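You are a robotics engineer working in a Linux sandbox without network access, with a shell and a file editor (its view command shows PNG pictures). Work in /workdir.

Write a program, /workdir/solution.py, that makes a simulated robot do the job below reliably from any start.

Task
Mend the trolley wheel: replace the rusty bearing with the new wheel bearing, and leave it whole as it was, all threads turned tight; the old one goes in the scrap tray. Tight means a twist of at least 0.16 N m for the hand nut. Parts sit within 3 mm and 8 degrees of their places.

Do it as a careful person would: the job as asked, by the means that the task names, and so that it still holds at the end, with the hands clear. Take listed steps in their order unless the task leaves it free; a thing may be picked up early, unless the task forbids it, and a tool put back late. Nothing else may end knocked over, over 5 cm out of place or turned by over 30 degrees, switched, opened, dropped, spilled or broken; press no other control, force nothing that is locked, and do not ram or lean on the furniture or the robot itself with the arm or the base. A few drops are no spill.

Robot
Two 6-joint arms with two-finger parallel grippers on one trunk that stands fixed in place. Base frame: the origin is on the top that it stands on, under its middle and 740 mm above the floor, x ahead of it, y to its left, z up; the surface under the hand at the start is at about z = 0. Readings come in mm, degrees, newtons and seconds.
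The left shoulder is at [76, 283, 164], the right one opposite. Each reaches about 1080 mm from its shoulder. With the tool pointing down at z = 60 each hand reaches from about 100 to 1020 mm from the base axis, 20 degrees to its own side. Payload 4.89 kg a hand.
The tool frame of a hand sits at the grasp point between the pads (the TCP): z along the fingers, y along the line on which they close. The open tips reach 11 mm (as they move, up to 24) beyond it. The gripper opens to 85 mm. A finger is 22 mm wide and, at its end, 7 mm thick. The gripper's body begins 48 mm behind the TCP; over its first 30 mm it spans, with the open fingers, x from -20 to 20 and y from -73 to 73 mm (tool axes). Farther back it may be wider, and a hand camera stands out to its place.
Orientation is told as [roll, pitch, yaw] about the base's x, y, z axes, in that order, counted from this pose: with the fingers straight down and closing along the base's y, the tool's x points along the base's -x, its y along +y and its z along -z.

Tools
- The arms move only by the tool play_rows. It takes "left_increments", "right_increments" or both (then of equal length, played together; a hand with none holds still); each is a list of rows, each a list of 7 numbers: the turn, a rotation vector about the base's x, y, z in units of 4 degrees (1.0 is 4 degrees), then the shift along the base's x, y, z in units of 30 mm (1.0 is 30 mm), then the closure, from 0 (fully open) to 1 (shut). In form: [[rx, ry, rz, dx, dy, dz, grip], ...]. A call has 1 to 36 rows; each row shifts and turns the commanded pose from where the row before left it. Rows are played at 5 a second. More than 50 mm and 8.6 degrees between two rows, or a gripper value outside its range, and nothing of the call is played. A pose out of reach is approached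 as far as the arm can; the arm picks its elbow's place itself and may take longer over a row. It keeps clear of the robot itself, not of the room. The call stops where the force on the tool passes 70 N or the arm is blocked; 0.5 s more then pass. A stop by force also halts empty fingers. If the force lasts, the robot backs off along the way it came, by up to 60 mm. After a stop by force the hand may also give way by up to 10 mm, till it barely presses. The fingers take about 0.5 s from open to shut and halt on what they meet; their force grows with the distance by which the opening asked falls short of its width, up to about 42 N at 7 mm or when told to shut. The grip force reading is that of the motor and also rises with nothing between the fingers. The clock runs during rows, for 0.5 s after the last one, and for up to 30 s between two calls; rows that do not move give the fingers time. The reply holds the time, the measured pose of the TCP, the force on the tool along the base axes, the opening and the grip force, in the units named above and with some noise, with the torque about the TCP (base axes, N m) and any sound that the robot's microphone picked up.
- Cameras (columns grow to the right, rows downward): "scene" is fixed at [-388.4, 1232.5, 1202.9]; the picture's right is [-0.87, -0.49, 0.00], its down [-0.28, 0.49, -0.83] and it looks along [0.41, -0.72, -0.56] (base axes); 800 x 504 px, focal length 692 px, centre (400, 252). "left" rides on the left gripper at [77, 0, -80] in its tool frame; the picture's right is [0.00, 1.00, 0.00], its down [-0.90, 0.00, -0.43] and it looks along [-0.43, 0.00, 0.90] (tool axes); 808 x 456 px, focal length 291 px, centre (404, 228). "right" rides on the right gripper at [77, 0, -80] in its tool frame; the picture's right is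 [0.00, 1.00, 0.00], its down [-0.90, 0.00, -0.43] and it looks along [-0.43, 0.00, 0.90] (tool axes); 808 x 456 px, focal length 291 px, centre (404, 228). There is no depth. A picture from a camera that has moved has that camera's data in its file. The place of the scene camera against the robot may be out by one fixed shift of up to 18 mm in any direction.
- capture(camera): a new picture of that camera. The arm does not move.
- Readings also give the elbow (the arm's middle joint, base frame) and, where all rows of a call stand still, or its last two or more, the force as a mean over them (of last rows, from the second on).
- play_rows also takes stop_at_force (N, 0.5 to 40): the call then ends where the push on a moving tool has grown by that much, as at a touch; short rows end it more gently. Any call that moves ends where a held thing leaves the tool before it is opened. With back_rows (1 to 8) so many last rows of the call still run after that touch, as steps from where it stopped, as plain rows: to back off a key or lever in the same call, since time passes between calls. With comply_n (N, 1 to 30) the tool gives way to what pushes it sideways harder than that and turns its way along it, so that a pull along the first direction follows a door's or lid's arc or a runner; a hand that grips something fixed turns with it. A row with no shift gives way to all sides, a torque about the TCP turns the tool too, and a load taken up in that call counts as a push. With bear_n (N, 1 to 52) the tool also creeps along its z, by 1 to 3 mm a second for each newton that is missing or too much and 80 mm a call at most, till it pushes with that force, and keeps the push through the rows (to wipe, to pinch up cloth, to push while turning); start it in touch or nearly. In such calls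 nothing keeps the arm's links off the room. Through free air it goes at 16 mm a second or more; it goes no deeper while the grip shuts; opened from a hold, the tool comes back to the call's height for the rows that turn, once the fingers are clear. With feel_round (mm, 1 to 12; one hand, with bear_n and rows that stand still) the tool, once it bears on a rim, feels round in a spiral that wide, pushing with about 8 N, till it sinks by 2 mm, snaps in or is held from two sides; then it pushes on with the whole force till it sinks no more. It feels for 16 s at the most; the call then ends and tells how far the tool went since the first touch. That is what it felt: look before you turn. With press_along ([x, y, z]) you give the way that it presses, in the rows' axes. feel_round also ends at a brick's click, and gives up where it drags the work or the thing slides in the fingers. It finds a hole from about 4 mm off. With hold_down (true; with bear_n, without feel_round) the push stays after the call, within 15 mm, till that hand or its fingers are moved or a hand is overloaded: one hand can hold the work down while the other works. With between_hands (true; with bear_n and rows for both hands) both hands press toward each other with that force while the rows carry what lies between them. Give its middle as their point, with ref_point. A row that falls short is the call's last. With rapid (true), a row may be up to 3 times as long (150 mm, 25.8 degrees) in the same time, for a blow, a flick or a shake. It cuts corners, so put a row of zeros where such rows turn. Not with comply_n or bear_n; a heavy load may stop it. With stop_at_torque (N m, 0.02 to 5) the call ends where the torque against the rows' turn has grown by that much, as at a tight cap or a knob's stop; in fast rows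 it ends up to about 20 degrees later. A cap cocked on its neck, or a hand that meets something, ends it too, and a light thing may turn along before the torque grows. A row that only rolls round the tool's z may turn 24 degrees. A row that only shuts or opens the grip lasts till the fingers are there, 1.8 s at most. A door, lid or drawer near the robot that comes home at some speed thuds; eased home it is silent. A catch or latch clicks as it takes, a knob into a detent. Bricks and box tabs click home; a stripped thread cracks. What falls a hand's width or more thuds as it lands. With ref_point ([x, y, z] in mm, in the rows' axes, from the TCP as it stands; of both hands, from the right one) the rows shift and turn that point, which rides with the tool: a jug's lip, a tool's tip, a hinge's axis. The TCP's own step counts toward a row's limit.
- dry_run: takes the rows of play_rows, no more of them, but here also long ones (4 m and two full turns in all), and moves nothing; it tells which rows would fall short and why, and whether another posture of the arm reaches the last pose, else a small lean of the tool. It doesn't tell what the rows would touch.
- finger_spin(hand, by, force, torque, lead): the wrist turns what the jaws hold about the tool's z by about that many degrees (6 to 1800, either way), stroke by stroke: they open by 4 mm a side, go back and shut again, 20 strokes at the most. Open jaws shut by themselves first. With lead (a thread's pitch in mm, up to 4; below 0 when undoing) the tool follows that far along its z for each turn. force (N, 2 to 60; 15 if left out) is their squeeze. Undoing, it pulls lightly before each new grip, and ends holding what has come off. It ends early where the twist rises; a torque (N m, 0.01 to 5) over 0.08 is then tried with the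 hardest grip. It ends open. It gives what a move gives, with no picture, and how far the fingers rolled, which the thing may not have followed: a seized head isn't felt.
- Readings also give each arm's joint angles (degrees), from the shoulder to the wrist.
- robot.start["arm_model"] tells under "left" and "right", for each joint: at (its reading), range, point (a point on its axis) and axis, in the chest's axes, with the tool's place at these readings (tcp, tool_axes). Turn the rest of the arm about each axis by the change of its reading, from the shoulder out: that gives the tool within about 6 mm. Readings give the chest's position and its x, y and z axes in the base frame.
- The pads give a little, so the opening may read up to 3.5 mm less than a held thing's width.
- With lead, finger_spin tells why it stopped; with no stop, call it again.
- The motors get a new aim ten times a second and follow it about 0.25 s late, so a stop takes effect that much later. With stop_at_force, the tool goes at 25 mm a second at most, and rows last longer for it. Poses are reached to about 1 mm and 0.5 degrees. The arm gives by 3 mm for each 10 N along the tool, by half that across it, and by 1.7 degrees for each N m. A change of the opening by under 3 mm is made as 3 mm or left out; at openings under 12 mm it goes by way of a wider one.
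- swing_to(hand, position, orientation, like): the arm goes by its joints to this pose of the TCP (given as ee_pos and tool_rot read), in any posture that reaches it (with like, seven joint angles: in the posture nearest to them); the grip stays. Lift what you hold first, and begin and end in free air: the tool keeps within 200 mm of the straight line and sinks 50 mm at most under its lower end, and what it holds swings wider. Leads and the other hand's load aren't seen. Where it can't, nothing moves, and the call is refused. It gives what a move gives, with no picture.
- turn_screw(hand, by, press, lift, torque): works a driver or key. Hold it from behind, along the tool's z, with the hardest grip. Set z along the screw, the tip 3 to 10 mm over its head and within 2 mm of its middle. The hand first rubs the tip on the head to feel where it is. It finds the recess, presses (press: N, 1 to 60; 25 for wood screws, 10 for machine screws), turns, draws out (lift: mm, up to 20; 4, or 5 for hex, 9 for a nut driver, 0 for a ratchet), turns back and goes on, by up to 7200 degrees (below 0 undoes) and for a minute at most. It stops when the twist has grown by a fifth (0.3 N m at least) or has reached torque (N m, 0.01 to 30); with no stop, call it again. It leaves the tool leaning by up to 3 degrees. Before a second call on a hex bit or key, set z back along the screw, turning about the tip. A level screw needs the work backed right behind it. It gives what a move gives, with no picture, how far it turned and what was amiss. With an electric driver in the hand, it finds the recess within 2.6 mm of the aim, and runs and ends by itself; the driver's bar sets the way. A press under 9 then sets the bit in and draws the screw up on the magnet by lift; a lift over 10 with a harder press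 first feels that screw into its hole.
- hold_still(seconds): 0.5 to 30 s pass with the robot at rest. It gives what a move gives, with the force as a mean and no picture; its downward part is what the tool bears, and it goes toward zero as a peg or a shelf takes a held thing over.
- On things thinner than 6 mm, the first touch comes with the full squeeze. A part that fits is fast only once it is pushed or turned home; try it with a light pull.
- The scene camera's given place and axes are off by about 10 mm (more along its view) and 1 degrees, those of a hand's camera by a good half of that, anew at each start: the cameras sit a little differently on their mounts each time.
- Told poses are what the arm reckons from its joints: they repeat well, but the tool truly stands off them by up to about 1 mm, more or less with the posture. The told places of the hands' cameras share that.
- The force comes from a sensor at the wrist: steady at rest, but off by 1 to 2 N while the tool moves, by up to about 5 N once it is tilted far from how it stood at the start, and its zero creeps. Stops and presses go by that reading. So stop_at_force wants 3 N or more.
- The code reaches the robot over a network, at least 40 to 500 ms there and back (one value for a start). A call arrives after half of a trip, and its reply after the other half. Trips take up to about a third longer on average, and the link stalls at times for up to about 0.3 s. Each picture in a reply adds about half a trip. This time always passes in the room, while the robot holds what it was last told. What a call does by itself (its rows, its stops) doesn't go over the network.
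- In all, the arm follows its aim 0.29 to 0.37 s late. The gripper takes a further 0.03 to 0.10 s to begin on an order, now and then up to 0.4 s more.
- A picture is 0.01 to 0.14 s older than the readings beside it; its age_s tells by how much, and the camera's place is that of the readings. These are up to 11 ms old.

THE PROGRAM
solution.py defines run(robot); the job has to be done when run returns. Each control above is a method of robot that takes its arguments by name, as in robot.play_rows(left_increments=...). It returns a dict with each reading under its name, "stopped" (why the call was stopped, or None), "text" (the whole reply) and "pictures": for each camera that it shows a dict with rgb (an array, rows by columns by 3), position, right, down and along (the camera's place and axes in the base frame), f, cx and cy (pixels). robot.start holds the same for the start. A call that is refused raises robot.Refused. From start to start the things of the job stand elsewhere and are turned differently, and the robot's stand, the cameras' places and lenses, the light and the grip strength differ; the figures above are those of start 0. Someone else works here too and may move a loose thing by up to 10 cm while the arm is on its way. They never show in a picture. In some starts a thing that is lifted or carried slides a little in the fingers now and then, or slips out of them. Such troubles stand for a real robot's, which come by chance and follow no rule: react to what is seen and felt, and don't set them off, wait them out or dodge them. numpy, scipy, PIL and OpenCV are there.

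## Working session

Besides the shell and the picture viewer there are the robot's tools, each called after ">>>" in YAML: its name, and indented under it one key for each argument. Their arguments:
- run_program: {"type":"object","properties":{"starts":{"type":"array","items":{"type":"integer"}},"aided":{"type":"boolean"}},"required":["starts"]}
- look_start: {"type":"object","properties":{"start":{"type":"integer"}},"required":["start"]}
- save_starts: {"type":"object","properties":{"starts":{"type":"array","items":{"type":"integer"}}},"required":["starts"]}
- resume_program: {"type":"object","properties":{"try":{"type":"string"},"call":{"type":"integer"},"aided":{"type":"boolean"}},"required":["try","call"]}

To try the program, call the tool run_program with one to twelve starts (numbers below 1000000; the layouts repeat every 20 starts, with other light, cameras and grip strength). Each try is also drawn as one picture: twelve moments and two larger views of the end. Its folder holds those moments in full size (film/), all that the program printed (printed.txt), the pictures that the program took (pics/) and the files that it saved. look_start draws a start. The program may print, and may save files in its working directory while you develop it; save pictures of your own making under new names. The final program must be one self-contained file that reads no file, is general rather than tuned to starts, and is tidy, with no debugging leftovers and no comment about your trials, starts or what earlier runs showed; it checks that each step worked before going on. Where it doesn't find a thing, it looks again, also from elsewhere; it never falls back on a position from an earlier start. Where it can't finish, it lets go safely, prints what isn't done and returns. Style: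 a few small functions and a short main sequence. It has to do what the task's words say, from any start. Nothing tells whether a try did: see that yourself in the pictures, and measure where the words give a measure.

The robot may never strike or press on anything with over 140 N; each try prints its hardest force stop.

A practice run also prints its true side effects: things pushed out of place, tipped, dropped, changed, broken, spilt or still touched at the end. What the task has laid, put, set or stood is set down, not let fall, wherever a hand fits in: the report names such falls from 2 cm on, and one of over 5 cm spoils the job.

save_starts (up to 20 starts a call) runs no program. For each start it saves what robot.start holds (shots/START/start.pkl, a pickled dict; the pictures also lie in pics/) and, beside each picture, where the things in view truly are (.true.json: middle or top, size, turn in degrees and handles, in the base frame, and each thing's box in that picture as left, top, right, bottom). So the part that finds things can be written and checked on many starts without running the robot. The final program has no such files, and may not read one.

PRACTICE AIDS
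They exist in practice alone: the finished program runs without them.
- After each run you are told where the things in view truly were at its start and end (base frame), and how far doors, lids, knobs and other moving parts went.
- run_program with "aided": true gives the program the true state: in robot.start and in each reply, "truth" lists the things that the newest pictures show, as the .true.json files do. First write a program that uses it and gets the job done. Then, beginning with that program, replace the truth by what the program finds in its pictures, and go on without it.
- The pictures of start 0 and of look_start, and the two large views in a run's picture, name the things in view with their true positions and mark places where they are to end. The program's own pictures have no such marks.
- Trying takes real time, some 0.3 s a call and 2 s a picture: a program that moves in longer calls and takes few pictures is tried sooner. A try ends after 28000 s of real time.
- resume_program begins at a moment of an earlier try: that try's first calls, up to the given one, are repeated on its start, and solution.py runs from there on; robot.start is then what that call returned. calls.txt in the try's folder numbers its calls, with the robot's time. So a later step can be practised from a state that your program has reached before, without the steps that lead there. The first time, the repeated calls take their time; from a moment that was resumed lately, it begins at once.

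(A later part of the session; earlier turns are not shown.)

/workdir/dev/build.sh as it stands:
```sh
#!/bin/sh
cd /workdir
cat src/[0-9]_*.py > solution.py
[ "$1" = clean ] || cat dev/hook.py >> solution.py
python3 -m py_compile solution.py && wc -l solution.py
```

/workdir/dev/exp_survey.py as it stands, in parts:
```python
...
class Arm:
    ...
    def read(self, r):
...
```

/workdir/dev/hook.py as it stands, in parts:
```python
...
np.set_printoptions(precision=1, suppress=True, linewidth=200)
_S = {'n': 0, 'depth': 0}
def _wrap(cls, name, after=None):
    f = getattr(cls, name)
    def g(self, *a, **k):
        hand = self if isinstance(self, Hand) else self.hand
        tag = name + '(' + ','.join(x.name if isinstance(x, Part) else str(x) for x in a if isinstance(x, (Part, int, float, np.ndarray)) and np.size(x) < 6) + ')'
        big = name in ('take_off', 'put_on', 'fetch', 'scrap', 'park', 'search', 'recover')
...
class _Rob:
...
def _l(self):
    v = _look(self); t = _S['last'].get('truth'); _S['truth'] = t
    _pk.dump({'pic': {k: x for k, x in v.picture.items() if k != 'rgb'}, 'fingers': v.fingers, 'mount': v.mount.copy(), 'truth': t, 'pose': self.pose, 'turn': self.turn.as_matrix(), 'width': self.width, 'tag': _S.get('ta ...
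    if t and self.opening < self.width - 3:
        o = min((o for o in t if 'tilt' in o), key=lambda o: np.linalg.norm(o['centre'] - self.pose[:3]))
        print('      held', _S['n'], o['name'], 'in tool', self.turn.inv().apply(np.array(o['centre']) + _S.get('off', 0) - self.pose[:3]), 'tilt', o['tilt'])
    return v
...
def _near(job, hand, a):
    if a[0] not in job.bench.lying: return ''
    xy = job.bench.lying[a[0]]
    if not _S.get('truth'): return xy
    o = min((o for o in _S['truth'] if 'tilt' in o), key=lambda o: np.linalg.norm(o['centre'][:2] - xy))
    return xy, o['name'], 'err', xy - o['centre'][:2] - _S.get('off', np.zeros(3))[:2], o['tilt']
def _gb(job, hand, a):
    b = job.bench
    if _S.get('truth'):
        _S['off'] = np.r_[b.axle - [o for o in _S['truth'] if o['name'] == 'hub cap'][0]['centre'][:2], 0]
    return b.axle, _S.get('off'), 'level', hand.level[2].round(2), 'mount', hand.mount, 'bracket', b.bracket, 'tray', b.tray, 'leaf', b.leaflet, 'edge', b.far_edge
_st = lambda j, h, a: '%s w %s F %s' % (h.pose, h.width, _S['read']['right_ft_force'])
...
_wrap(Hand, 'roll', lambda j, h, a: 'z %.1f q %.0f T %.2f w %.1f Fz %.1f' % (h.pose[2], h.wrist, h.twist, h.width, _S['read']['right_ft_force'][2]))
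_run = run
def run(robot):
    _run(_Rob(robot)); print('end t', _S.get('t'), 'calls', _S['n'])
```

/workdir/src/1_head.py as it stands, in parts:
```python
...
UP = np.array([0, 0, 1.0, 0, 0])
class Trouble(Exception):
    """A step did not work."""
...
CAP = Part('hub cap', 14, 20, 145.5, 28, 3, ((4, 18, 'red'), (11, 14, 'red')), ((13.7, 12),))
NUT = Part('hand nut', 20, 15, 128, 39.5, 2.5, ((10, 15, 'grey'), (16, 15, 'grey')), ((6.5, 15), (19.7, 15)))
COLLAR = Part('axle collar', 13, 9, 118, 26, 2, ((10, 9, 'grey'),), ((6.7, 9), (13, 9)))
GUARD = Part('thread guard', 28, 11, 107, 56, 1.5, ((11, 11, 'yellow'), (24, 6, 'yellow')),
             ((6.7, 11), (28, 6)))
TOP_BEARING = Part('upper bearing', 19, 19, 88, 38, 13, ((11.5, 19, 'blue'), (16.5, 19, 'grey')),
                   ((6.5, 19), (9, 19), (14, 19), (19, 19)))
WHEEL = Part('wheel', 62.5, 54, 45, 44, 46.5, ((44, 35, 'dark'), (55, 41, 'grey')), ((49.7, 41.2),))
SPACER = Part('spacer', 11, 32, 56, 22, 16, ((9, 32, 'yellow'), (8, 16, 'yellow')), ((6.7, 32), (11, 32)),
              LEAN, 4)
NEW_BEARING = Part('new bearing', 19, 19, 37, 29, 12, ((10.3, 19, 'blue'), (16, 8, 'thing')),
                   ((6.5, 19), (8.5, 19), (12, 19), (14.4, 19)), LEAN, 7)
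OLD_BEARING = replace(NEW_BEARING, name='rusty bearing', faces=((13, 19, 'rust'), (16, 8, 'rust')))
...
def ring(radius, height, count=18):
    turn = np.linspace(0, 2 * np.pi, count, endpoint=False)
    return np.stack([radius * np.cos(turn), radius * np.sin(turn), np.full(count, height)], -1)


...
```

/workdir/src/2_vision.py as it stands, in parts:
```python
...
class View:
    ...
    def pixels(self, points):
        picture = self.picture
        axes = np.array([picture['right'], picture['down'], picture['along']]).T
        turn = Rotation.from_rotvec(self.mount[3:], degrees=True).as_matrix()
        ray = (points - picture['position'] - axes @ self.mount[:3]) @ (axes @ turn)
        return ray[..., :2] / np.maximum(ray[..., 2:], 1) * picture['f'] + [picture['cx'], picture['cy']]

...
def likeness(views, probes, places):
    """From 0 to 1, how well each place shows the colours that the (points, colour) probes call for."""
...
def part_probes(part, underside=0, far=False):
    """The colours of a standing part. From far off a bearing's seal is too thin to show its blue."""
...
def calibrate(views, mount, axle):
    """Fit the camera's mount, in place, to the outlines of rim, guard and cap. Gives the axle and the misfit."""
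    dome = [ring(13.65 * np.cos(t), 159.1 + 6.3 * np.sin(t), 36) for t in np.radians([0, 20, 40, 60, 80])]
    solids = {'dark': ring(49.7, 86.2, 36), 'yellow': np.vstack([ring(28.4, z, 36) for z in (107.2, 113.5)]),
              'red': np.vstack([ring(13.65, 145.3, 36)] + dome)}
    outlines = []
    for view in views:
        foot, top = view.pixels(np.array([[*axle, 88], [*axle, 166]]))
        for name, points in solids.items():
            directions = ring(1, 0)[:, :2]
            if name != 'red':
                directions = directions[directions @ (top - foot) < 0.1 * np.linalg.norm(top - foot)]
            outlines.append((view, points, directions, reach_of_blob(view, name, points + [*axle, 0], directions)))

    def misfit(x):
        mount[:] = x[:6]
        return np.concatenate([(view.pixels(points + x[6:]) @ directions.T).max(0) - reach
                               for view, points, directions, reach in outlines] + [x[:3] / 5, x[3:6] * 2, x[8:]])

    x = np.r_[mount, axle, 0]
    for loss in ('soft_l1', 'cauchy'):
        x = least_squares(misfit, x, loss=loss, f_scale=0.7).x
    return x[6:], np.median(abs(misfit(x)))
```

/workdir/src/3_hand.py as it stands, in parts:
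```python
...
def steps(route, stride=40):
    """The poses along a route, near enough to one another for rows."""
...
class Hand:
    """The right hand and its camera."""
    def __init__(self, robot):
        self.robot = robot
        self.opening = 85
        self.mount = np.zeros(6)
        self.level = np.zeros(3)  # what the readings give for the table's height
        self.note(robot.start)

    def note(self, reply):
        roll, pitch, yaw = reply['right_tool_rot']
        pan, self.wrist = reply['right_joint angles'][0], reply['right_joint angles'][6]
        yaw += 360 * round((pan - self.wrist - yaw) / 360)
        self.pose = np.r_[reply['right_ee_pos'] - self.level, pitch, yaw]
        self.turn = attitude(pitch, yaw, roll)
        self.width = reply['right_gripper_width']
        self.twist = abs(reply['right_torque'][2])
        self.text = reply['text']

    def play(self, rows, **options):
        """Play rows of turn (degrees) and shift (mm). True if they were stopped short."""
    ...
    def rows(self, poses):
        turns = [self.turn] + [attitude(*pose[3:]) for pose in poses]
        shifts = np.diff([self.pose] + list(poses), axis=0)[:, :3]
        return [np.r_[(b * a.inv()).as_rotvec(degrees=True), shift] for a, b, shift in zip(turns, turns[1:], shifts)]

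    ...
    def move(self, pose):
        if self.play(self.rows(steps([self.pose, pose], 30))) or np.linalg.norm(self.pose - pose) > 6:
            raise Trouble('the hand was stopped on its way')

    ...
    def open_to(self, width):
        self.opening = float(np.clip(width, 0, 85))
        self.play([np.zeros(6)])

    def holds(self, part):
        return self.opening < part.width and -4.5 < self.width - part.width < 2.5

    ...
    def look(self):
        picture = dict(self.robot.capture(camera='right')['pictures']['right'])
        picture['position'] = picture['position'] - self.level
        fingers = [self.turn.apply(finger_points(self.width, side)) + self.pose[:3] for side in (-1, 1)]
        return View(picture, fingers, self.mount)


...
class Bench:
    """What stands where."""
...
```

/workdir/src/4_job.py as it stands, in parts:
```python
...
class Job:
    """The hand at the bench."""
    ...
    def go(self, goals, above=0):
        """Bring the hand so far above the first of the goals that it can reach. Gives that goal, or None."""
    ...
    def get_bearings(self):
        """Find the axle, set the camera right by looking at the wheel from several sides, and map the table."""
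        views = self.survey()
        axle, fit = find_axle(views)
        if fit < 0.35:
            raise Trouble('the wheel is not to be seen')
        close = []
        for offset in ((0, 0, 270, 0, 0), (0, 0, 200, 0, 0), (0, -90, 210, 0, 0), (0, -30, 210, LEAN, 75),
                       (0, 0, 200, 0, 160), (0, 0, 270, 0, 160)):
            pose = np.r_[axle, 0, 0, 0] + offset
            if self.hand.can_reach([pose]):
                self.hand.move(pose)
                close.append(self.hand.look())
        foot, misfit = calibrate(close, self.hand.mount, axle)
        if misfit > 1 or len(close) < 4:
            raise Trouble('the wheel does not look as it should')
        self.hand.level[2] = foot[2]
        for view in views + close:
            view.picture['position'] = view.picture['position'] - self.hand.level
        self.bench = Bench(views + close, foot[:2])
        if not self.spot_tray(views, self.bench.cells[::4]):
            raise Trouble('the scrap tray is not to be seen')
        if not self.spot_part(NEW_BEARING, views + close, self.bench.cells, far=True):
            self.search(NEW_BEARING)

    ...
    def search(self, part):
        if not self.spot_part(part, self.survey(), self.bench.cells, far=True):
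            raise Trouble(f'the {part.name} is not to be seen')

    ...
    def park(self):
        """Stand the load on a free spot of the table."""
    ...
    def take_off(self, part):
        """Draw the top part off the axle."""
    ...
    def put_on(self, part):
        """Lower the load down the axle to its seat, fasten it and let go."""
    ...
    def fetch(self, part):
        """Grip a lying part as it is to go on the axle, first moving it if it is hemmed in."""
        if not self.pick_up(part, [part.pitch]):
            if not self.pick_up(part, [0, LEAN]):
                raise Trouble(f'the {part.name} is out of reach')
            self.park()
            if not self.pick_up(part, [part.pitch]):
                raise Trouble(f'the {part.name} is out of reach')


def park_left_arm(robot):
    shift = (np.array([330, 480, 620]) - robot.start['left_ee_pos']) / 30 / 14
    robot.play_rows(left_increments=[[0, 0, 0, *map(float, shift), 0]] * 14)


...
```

```bash
cd /workdir && python3 - <<'E'
s=open('src/2_vision.py').read()
s=s.replace('''    dome = [ring(13.65 * np.cos(t), 159.1 + 6.3 * np.sin(t), 36) for t in np.radians([0, 20, 40, 60, 80])]
    solids = {'dark': ring(49.7, 86.2, 36), 'yellow': np.vstack([ring(28.4, z, 36) for z in (107.2, 113.5)]),
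              'red': np.vstack([ring(13.65, 145.3, 36)] + dome)}''','''    dome = [ring(13.8 * np.cos(t), 158.5 + 8.2 * np.sin(t), 36) for t in np.radians([0, 20, 40, 60, 80])]
    solids = {'dark': ring(49.7, 86.8, 36), 'yellow': np.vstack([ring(28.4, z, 36) for z in (107.8, 113.3)]),
              'red': np.vstack([ring(13.8, 145.9, 36)] + dome)}''')
s=s.replace('''(view.pixels(points + x[6:]) @ directions.T).max(0) - reach
                               for view, points, directions, reach in outlines] + [x[:3] / 5, x[3:6] * 2, x[8:]])

    x = np.r_[mount, axle, 0]''','''(view.pixels(points + [*x[6:], 0]) @ directions.T).max(0) - reach
                               for view, points, directions, reach in outlines] + [x[:3] / 5, x[3:6] * 2])

    x = np.r_[mount, axle]''')
open('src/2_vision.py','w').write(s)
s=open('src/3_hand.py').read()
s=s.replace('''        self.level = np.zeros(3)  # what the readings give for the table's height
        self.note(robot.start)
''','''        self.note(robot.start)
        self.lens = self.turn.inv().apply(robot.start['pictures']['right']['position'] - self.pose[:3])
''')
s=s.replace("np.r_[reply['right_ee_pos'] - self.level, pitch, yaw]","np.r_[reply['right_ee_pos'], pitch, yaw]")
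s=s.replace("picture['position'] = picture['position'] - self.level","picture['position'] = self.pose[:3] + self.turn.apply(self.lens)")
s=s.replace('''        if self.play(self.rows(steps([self.pose, pose], 30))) or np.linalg.norm(self.pose - pose) > 6:''','''        stopped = self.play(self.rows(steps([self.pose, pose], 30)) + [np.zeros(6)] * 2)
        if stopped or np.linalg.norm(self.pose - pose) > 6:''')
open('src/3_hand.py','w').write(s)
s=open('src/4_job.py').read()
s=s.replace('''        foot, misfit = calibrate(''','''        axle, misfit = calibrate(''').replace('''        self.hand.level[2] = foot[2]
        for view in views + close:
            view.picture['position'] = view.picture['position'] - self.hand.level
''','').replace("Bench(views + close, foot[:2])","Bench(views + close, axle)")
s=s[:s.index('def park_left_arm')]+'''    def recover(self, part):
        """After a mishap, get the hand free and find out where the part is."""
        hand, bench = self.hand, self.bench
        if self.load and hand.holds(part):
            raise Trouble('stuck with it')
        self.load = None
        hand.look()
        hand.open_to(part.width + 14)
        hand.move(hand.pose + 70 * UP)
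        hand.look()
        if self.go([np.r_[bench.axle, 230, 0, 0]]) is None:
            raise Trouble('the axle is out of reach')
        view = hand.look()
        if part in bench.stack:
            bench.stack.remove(part)
        if likeness([view], part_probes(part, part.seat), bench.axle[None])[0] > 0.35 and part not in bench.lying:
            bench.stack.append(part)
        else:
            self.search(part)


def strip(job, part):
    if part in job.bench.stack:
        job.take_off(part)
        job.park()


def scrap(job, part):
    if part in job.bench.stack:
        job.take_off(part)
    else:
        job.fetch(part)
    job.scrap()


def refit(job, part):
    if part not in job.bench.stack:
        job.fetch(part)
        job.put_on(part)


def persist(step, job, part):
    for _ in range(4):
        try:
            return step(job, part)
        except Trouble as trouble:
            job.recover(part)
    raise Trouble('too many')


def park_left_arm(robot):
    shift = (np.array([330, 480, 620]) - robot.start['left_ee_pos']) / 30 / 14
    robot.play_rows(left_increments=[[0, 0, 0, *map(float, shift), 0]] * 14)


def run(robot):
    job = Job(robot)
    outer = [CAP, NUT, COLLAR, GUARD, TOP_BEARING, WHEEL, SPACER]
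    try:
        park_left_arm(robot)
        job.get_bearings()
        for part in outer:
            persist(strip, job, part)
        persist(scrap, job, OLD_BEARING)
        for part in [NEW_BEARING] + outer[::-1]:
            persist(refit, job, part)
        print('The wheel is mended.')
    except Trouble as trouble:
        print('Not done:', trouble)
'''
s=s.replace("            raise Trouble(f'the {part.name} is out of reach')\n\n\n    def recover","            raise Trouble(f'the {part.name} is out of reach')\n\n    def recover")
open('src/4_job.py','w').write(s)
s=open('dev/hook.py').read()
s=s.replace("_S = {'n': 0, 'depth': 0}","""_S = {'n': 0, 'depth': 0}
_print = print
_logf = open('log.txt', 'w')
def print(*a):
    _print(*a, file=_logf); _logf.flush()
    if str(a[0]).startswith(('Not done', 'The wheel', 'end t')): _print(*a)""")
s=s.replace(", 'level': self.level.copy()",", 'n': _S['n']").replace("'level', hand.level[2].round(2), ","")
s=s.replace("""    _pk.dump({'pic': {k: x for k, x in v.picture.items() if k != 'rgb'},""","""    _S['gap'] = _S['last']['pictures']['right']['position'] - v.picture['position']; _S.setdefault('gaps', []).append(_S['gap'])
    _pk.dump({'pic': v.picture,""")
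s=s.replace("""        print('      held', _S['n'], o['name'], 'in tool', self.turn.inv().apply(np.array(o['centre']) + _S.get('off', 0) - self.pose[:3]), 'tilt', o['tilt'])""","""        print('      held', _S['n'], o['name'], 'in tool', self.turn.inv().apply(np.array(o['centre']) - self.pose[:3]), 'tilt', o['tilt'], 'w', self.width, 'at', self.pose)""")
s=s.replace(" - _S.get('off', np.zeros(3))[:2]","")
s=s.replace("_run = run\n","""_mv = Hand.move
def _m(self, pose):
    _mv(self, pose)
    if self.opening < self.width - 3 and _S.get('truth') and EXTRA_LOOKS: self.look()
Hand.move = _m
EXTRA_LOOKS = True
_run = run
""").replace("_run(_Rob(robot)); print(","_run(_Rob(robot)); print('gap sd', np.std(_S['gaps'], 0).round(2).tolist()); print(")
open('dev/hook.py','w').write(s)
E
dev/build.sh
```

```text
842 solution.py
```

>>> run_program:
  starts: [1,2,3,4,5,6,7,8,9,11,12,13]
  aided: true

```text
start 1: the program ran to its end; ended at 630 s after 439 calls; force stops 0; side effects: none; picture: runs/018_start1/film.png
truly, at the start (base frame, mm): wheel bearing middle [391.0, -49.0, 10.0], turned 136.0 degrees; wheel bearing middle [354.0, 82.0, 98.0], turned -90.0 degrees; thread guard middle [354.0, 82.0, 32.0], turned -90.0 degrees; thread guard middle [354.0, 82.0, 113.0], turned -90.0 degrees; spoked wheel middle [354.0, 82.0, 72.0], turned -90.0 degrees; axle collar middle [354.0, 82.0, 123.0], turned -90.0 degrees; hand nut middle [354.0, 82.0, 135.0], turned -90.0 degrees; hub cap middle [354.0, 82.0, 156.0], turned -90.0 degrees; scrap tray top [260.0, -102.0, 4.0], turned 37.0 degrees; leaflet middle [567.0, 0.0, 133.0], turned -83.0 degrees; light switch rocker middle [736.0, 600.0, 453.0], turned to 7.0 degrees (shut -7.0, open 7.0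); scrap tray middle [260.0, -102.0, 15.0], turned 37.0 degrees
truly, at the end (base frame, mm): wheel bearing middle [354.0, 82.0, 47.0], turned 121.0 degrees; wheel bearing middle [485.0, 289.0, 10.0], turned 136.0 degrees; thread guard middle [354.0, 82.0, 32.0], turned -90.0 degrees; thread guard middle [381.0, -175.0, 6.0], turned -89.0 degrees; spacer tube middle [354.0, 82.0, 72.0], turned -90.0 degrees; spoked wheel middle [354.0, 82.0, 72.0], turned -89.0 degrees; axle collar middle [129.0, 81.0, 5.0], turned -90.0 degrees; hand nut middle [396.0, 253.0, 8.0], turned -137.0 degrees; hub cap middle [201.0, 41.0, 10.0], turned -90.0 degrees; rusty bearing middle [261.0, -98.0, 14.0], turned -60.0 degrees; scrap tray top [260.0, -102.0, 4.0], turned 37.0 degrees; leaflet middle [567.0, 0.0, 133.0], turned -83.0 degrees
truly, parts that move: light switch rocker turns from -7 (shut) to 7 (open) degrees: 7 at the start, 7 to 7 on the way, 7 at the end
Not done: too many
end t 629.4 calls 439

start 2: the program ran to its end; ended at 333 s after 233 calls; force stops 0; side effects: axle bearing rusty is still touched; picture: runs/018_start2/film.png
truly, at the start (base frame, mm): wheel bearing middle [243.0, -84.0, 10.0], turned 74.0 degrees; thread guard middle [204.0, 32.0, 113.0], turned -90.0 degrees; spoked wheel middle [204.0, 32.0, 72.0], turned -90.0 degrees; hand nut middle [204.0, 32.0, 135.0], turned -90.0 degrees; hub cap middle [204.0, 32.0, 156.0], turned -90.0 degrees; leaflet middle [459.0, 124.0, 133.0], turned -93.0 degrees
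truly, at the end (base frame, mm): wheel bearing middle [243.0, -84.0, 10.0], turned 74.0 degrees; wheel bearing middle [511.0, -204.0, 10.0], turned -84.0 degrees; thread guard middle [204.0, 32.0, 32.0], turned -90.0 degrees; thread guard middle [353.0, -256.0, 6.0], turned -90.0 degrees; spacer tube middle [128.0, -80.0, 16.0], turned -45.0 degrees; spoked wheel middle [467.0, -347.0, 27.0], turned -90.0 degrees; axle collar middle [428.0, -180.0, 5.0], turned -30.0 degrees; hand nut middle [344.0, -152.0, 8.0], turned -104.0 degrees; hub cap middle [296.0, 163.0, 10.0], turned -90.0 degrees; rusty bearing middle [163.0, -266.0, 181.0], turned 0.0 degrees; scrap tray top [162.0, -270.0, 4.0], turned 132.0 degrees; scrap tray middle [162.0, -270.0, 15.0], turned 132.0 degrees
truly, parts that move: light switch rocker turns from -7 (shut) to 7 (open) degrees: 7 at the start, 7 to 7 on the way, 7 at the end
Not done: stuck with it
end t 333.5 calls 233

start 3: the program ran to its end; ended at 842 s after 478 calls; force stops 0; side effects: none; picture: runs/018_start3/film.png
truly, at the start (base frame, mm): thread guard middle [254.0, 82.0, 113.0], turned -90.0 degrees; spoked wheel middle [254.0, 82.0, 72.0], turned -90.0 degrees; axle collar middle [254.0, 82.0, 123.0], turned -90.0 degrees; hand nut middle [254.0, 82.0, 135.0], turned -90.0 degrees; hub cap middle [254.0, 82.0, 156.0], turned -90.0 degrees; scrap tray top [279.0, -91.0, 4.0], turned -142.0 degrees; leaflet middle [520.0, 115.0, 133.0], turned -90.0 degrees; scrap tray middle [279.0, -91.0, 15.0], turned -142.0 degrees
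truly, at the end (base frame, mm): thread guard middle [254.0, 81.0, 113.0], turned -90.0 degrees; spoked wheel middle [254.0, 82.0, 72.0], turned -91.0 degrees; hand nut middle [254.0, 82.0, 135.0], turned -159.0 degrees; hub cap middle [254.0, 82.0, 156.0], turned -90.0 degrees; rusty bearing middle [280.0, -90.0, 14.0], turned -60.0 degrees; scrap tray top [279.0, -91.0, 4.0], turned -142.0 degrees; scrap tray middle [279.0, -91.0, 15.0], turned -142.0 degrees; leaflet middle [520.0, 115.0, 133.0], turned -90.0 degrees
The wheel is mended.
end t 841.2 calls 478

start 4: the program ran to its end; ended at 773 s after 481 calls; force stops 0; side effects: none; picture: runs/018_start4/film.png
truly, at the start (base frame, mm): wheel bearing middle [115.0, -27.0, 10.0], turned -17.0 degrees; thread guard middle [204.0, 82.0, 113.0], turned -90.0 degrees; spoked wheel middle [204.0, 82.0, 72.0], turned -90.0 degrees; hand nut middle [204.0, 82.0, 135.0], turned -90.0 degrees; hub cap middle [204.0, 82.0, 156.0], turned -90.0 degrees; scrap tray top [156.0, -151.0, 4.0], turned 78.0 degrees; leaflet middle [459.0, 51.0, 133.0], turned -88.0 degrees
truly, at the end (base frame, mm): thread guard middle [204.0, 82.0, 113.0], turned -91.0 degrees; spoked wheel middle [204.0, 83.0, 72.0], turned -89.0 degrees; hand nut middle [204.0, 82.0, 135.0], turned -158.0 degrees; hub cap middle [204.0, 82.0, 156.0], turned -101.0 degrees; rusty bearing middle [156.0, -148.0, 14.0], turned -15.0 degrees; scrap tray top [156.0, -151.0, 4.0], turned 78.0 degrees; leaflet middle [459.0, 51.0, 133.0], turned -88.0 degrees; scrap tray middle [156.0, -151.0, 15.0], turned 78.0 degrees
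The wheel is mended.
end t 773.2 calls 481

start 5: the program ran to its end; ended at 691 s after 454 calls; force stops 0; side effects: none; picture: runs/018_start5/film.png
truly, at the start (base frame, mm): wheel bearing middle [186.0, -180.0, 10.0], turned 53.0 degrees; thread guard middle [304.0, 82.0, 113.0], turned -90.0 degrees; spoked wheel middle [304.0, 82.0, 72.0], turned -90.0 degrees; axle collar middle [304.0, 82.0, 123.0], turned -90.0 degrees; hand nut middle [304.0, 82.0, 135.0], turned -90.0 degrees; hub cap middle [304.0, 82.0, 156.0], turned -90.0 degrees; scrap tray top [456.0, -131.0, 4.0], turned -3.0 degrees; leaflet middle [552.0, 147.0, 133.0], turned -90.0 degrees; scrap tray middle [456.0, -131.0, 15.0], turned -3.0 degrees
truly, at the end (base frame, mm): thread guard middle [304.0, 82.0, 113.0], turned -90.0 degrees; spoked wheel middle [304.0, 82.0, 72.0], turned -90.0 degrees; axle collar middle [303.0, 82.0, 123.0], turned -90.0 degrees; hand nut middle [304.0, 82.0, 135.0], turned -130.0 degrees; hub cap middle [304.0, 82.0, 156.0], turned -90.0 degrees; rusty bearing middle [456.0, -128.0, 14.0], turned -75.0 degrees; scrap tray top [457.0, -131.0, 4.0], turned -3.0 degrees; leaflet middle [552.0, 147.0, 133.0], turned -90.0 degrees; scrap tray middle [457.0, -131.0, 15.0], turned -3.0 degrees
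The wheel is mended.
end t 691.0 calls 454

start 6: the program ran to its end; ended at 765 s after 498 calls; force stops 0; side effects: none; picture: runs/018_start6/film.png
truly, at the start (base frame, mm): thread guard middle [254.0, -18.0, 32.0], turned -90.0 degrees; thread guard middle [254.0, -18.0, 113.0], turned -90.0 degrees; spoked wheel middle [254.0, -18.0, 72.0], turned -90.0 degrees; axle collar middle [254.0, -18.0, 123.0], turned -90.0 degrees; hand nut middle [254.0, -18.0, 135.0], turned -90.0 degrees; hub cap middle [254.0, -18.0, 156.0], turned -90.0 degrees; scrap tray top [366.0, -302.0, 4.0], turned -84.0 degrees; leaflet middle [460.0, 37.0, 133.0], turned -96.0 degrees; scrap tray middle [366.0, -302.0, 15.0], turned -84.0 degrees
truly, at the end (base frame, mm): thread guard middle [254.0, -18.0, 113.0], turned -90.0 degrees; spoked wheel middle [254.0, -18.0, 72.0], turned -90.0 degrees; hand nut middle [254.0, -18.0, 135.0], turned -154.0 degrees; hub cap middle [254.0, -18.0, 156.0], turned -81.0 degrees; rusty bearing middle [366.0, -300.0, 14.0], turned -105.0 degrees; scrap tray top [366.0, -302.0, 4.0], turned -84.0 degrees; leaflet middle [460.0, 37.0, 133.0], turned -96.0 degrees; light switch rocker middle [635.0, 500.0, 453.0], turned to 7.0 degrees (shut -7.0, open 7.0); scrap tray middle [366.0, -302.0, 15.0], turned -84.0 degrees
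truly, parts that move: light switch rocker turns from -7 (shut) to 7 (open) degrees: 7 at the start, 7 to 7 on the way, 7 at the end
The wheel is mended.
end t 765.0 calls 498

start 7: the program ran to its end; ended at 605 s after 315 calls; force stops 0; side effects: axle wheel is still touched; picture: runs/018_start7/film.png
truly, at the start (base frame, mm): wheel bearing middle [18.0, -91.0, 10.0], turned 9.0 degrees; wheel bearing middle [254.0, 82.0, 98.0], turned -90.0 degrees; thread guard middle [254.0, 82.0, 32.0], turned -90.0 degrees; thread guard middle [254.0, 82.0, 113.0], turned -90.0 degrees; spoked wheel middle [254.0, 82.0, 72.0], turned -90.0 degrees; axle collar middle [254.0, 82.0, 123.0], turned -90.0 degrees; hand nut middle [254.0, 82.0, 135.0], turned -90.0 degrees; hub cap middle [254.0, 82.0, 156.0], turned -90.0 degrees; leaflet middle [486.0, 99.0, 133.0], turned -96.0 degrees; light switch rocker middle [636.0, 600.0, 453.0], turned to 7.0 degrees (shut -7.0, open 7.0)
truly, at the end (base frame, mm): wheel bearing middle [254.0, 82.0, 47.0], turned 62.0 degrees; wheel bearing middle [372.0, -272.0, 10.0], turned -90.0 degrees; thread guard middle [254.0, 82.0, 32.0], turned -96.0 degrees; thread guard middle [485.0, -195.0, 6.0], turned -15.0 degrees; spacer tube middle [254.0, 82.0, 72.0], turned -99.0 degrees; spoked wheel middle [254.0, 84.0, 72.0], turned -101.0 degrees; axle collar middle [308.0, -64.0, 5.0], turned -105.0 degrees; hand nut middle [380.0, -176.0, 8.0], turned -113.0 degrees; hub cap middle [156.0, -44.0, 10.0], turned -90.0 degrees; rusty bearing middle [251.0, -191.0, 14.0], turned -14.0 degrees; scrap tray top [251.0, -193.0, 4.0], turned -95.0 degrees; leaflet middle [486.0, 99.0, 133.0], turned -96.0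 degrees; scrap tray middle [251.0, -193.0, 15.0], turned -95.0 degrees; light switch rocker middle [636.0, 600.0, 453.0], turned to 7.0 degrees (shut -7.0, open 7.0)
truly, parts that move: light switch rocker turns from -7 (shut) to 7 (open) degrees: 7 at the start, 7 to 7 on the way, 7 at the end
Not done: stuck with it
end t 604.4 calls 315

start 8: the program ran to its end; ended at 747 s after 467 calls; force stops 0; side effects: none; picture: runs/018_start8/film.png
truly, at the start (base frame, mm): wheel bearing middle [434.0, -50.0, 10.0], turned 2.0 degrees; thread guard middle [354.0, 82.0, 32.0], turned -90.0 degrees; thread guard middle [354.0, 82.0, 113.0], turned -90.0 degrees; spoked wheel middle [354.0, 82.0, 72.0], turned -90.0 degrees; axle collar middle [354.0, 82.0, 123.0], turned -90.0 degrees; hand nut middle [354.0, 82.0, 135.0], turned -90.0 degrees; hub cap middle [354.0, 82.0, 156.0], turned -90.0 degrees; scrap tray top [207.0, -197.0, 4.0], turned -179.0 degrees; leaflet middle [589.0, -1.0, 133.0], turned -94.0 degrees
truly, at the end (base frame, mm): wheel bearing middle [354.0, 83.0, 47.0], turned 32.0 degrees; wheel bearing middle [156.0, 24.0, 10.0], turned -91.0 degrees; thread guard middle [355.0, 82.0, 32.0], turned -90.0 degrees; thread guard middle [355.0, -152.0, 6.0], turned -90.0 degrees; spacer tube middle [273.0, -67.0, 11.0], turned -91.0 degrees; spoked wheel middle [399.0, -292.0, 27.0], turned -90.0 degrees; axle collar middle [424.0, 225.0, 5.0], turned -75.0 degrees; hand nut middle [192.0, 112.0, 8.0], turned -165.0 degrees; hub cap middle [232.0, -20.0, 10.0], turned -90.0 degrees; rusty bearing middle [208.0, -196.0, 14.0], turned -45.0 degrees; scrap tray top [207.0, -197.0, 4.0], turned -179.0 degrees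; leaflet middle [589.0, -1.0, 133.0], turned -94.0 degrees
Not done: too many
end t 746.8 calls 467

start 9: the program ran to its end; ended at 850 s after 485 calls; force stops 0; side effects: none; picture: runs/018_start9/film.png
truly, at the start (base frame, mm): wheel bearing middle [290.0, -70.0, 10.0], turned 148.0 degrees; thread guard middle [354.0, 82.0, 32.0], turned -90.0 degrees; thread guard middle [354.0, 82.0, 113.0], turned -90.0 degrees; spoked wheel middle [354.0, 82.0, 72.0], turned -90.0 degrees; axle collar middle [354.0, 82.0, 123.0], turned -90.0 degrees; hand nut middle [354.0, 82.0, 135.0], turned -90.0 degrees; hub cap middle [354.0, 82.0, 156.0], turned -90.0 degrees; scrap tray top [427.0, -229.0, 4.0], turned -84.0 degrees; leaflet middle [600.0, 82.0, 133.0], turned -89.0 degrees; scrap tray middle [427.0, -229.0, 15.0], turned -84.0 degrees
truly, at the end (base frame, mm): wheel bearing middle [354.0, 82.0, 47.0], turned 134.0 degrees; thread guard middle [354.0, 82.0, 32.0], turned -91.0 degrees; thread guard middle [354.0, 82.0, 113.0], turned -91.0 degrees; spoked wheel middle [354.0, 82.0, 72.0], turned -91.0 degrees; axle collar middle [354.0, 82.0, 123.0], turned -91.0 degrees; hand nut middle [354.0, 82.0, 135.0], turned -126.0 degrees; hub cap middle [354.0, 82.0, 156.0], turned -89.0 degrees; rusty bearing middle [427.0, -227.0, 14.0], turned -166.0 degrees; scrap tray top [427.0, -229.0, 4.0], turned -84.0 degrees; leaflet middle [600.0, 82.0, 133.0], turned -89.0 degrees; scrap tray middle [427.0, -229.0, 15.0], turned -84.0 degrees
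The wheel is mended.
end t 849.3 calls 485

start 11: the program ran to its end; ended at 895 s after 533 calls; force stops 0; side effects: none; picture: runs/018_start11/film.png
truly, at the start (base frame, mm): wheel bearing middle [173.0, -121.0, 10.0], turned -65.0 degrees; thread guard middle [354.0, 32.0, 113.0], turned -90.0 degrees; spoked wheel middle [354.0, 32.0, 72.0], turned -90.0 degrees; axle collar middle [354.0, 32.0, 123.0], turned -90.0 degrees; hand nut middle [354.0, 32.0, 135.0], turned -90.0 degrees; hub cap middle [354.0, 32.0, 156.0], turned -90.0 degrees; scrap tray top [513.0, -163.0, 4.0], turned -96.0 degrees; leaflet middle [595.0, 140.0, 133.0], turned -89.0 degrees; scrap tray middle [513.0, -163.0, 15.0], turned -96.0 degrees
truly, at the end (base frame, mm): wheel bearing middle [354.0, 32.0, 47.0], turned -96.0 degrees; wheel bearing middle [224.0, 132.0, 10.0], turned -89.0 degrees; thread guard middle [354.0, 32.0, 32.0], turned -90.0 degrees; thread guard middle [336.0, 217.0, 6.0], turned -89.0 degrees; spacer tube middle [310.0, -177.0, 11.0], turned -57.0 degrees; spoked wheel middle [367.0, -300.0, 27.0], turned -90.0 degrees; axle collar middle [428.0, 172.0, 5.0], turned -75.0 degrees; hand nut middle [300.0, -124.0, 8.0], turned -134.0 degrees; hub cap middle [196.0, 47.0, 10.0], turned -90.0 degrees; rusty bearing middle [512.0, -162.0, 14.0], turned -179.0 degrees; scrap tray top [513.0, -163.0, 4.0], turned -96.0 degrees; leaflet middle [595.0, 140.0, 133.0], turned -89.0 degrees
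Not done: too many
end t 894.3 calls 533

start 12: the program ran to its end; ended at 728 s after 456 calls; force stops 0; side effects: none; picture: runs/018_start12/film.png
truly, at the start (base frame, mm): thread guard middle [254.0, -18.0, 32.0], turned -90.0 degrees; thread guard middle [254.0, -18.0, 113.0], turned -90.0 degrees; spoked wheel middle [254.0, -18.0, 72.0], turned -90.0 degrees; axle collar middle [254.0, -18.0, 123.0], turned -90.0 degrees; hand nut middle [254.0, -18.0, 135.0], turned -90.0 degrees; hub cap middle [254.0, -18.0, 156.0], turned -90.0 degrees; scrap tray top [284.0, -273.0, 4.0], turned -93.0 degrees; leaflet middle [472.0, 43.0, 133.0], turned -98.0 degrees
truly, at the end (base frame, mm): thread guard middle [254.0, -18.0, 113.0], turned -82.0 degrees; spoked wheel middle [254.0, -18.0, 72.0], turned -90.0 degrees; hand nut middle [254.0, -18.0, 135.0], turned -123.0 degrees; hub cap middle [254.0, -18.0, 156.0], turned -91.0 degrees; rusty bearing middle [285.0, -270.0, 14.0], turned -15.0 degrees; scrap tray top [284.0, -273.0, 4.0], turned -93.0 degrees; leaflet middle [472.0, 43.0, 133.0], turned -98.0 degrees; scrap tray middle [284.0, -273.0, 15.0], turned -93.0 degrees
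The wheel is mended.
end t 728.0 calls 456

start 13: the program ran to its end; ended at 738 s after 462 calls; force stops 0; side effects: none; picture: runs/018_start13/film.png
truly, at the start (base frame, mm): wheel bearing middle [221.0, -72.0, 10.0], turned -79.0 degrees; wheel bearing middle [254.0, 82.0, 98.0], turned -90.0 degrees; thread guard middle [254.0, 82.0, 32.0], turned -90.0 degrees; thread guard middle [254.0, 82.0, 113.0], turned -90.0 degrees; spoked wheel middle [254.0, 82.0, 72.0], turned -90.0 degrees; axle collar middle [254.0, 82.0, 123.0], turned -90.0 degrees; hand nut middle [254.0, 82.0, 135.0], turned -90.0 degrees; hub cap middle [254.0, 82.0, 156.0], turned -90.0 degrees; leaflet middle [493.0, 22.0, 133.0], turned -91.0 degrees
truly, at the end (base frame, mm): thread guard middle [254.0, 82.0, 113.0], turned -90.0 degrees; spoked wheel middle [254.0, 82.0, 72.0], turned -91.0 degrees; hand nut middle [254.0, 82.0, 135.0], turned -149.0 degrees; hub cap middle [254.0, 82.0, 156.0], turned -90.0 degrees; rusty bearing middle [277.0, -277.0, 14.0], turned -75.0 degrees; scrap tray top [275.0, -279.0, 4.0], turned -173.0 degrees; leaflet middle [493.0, 22.0, 133.0], turned -91.0 degrees; scrap tray middle [275.0, -279.0, 15.0], turned -173.0 degrees
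The wheel is mended.
end t 737.6 calls 462
```

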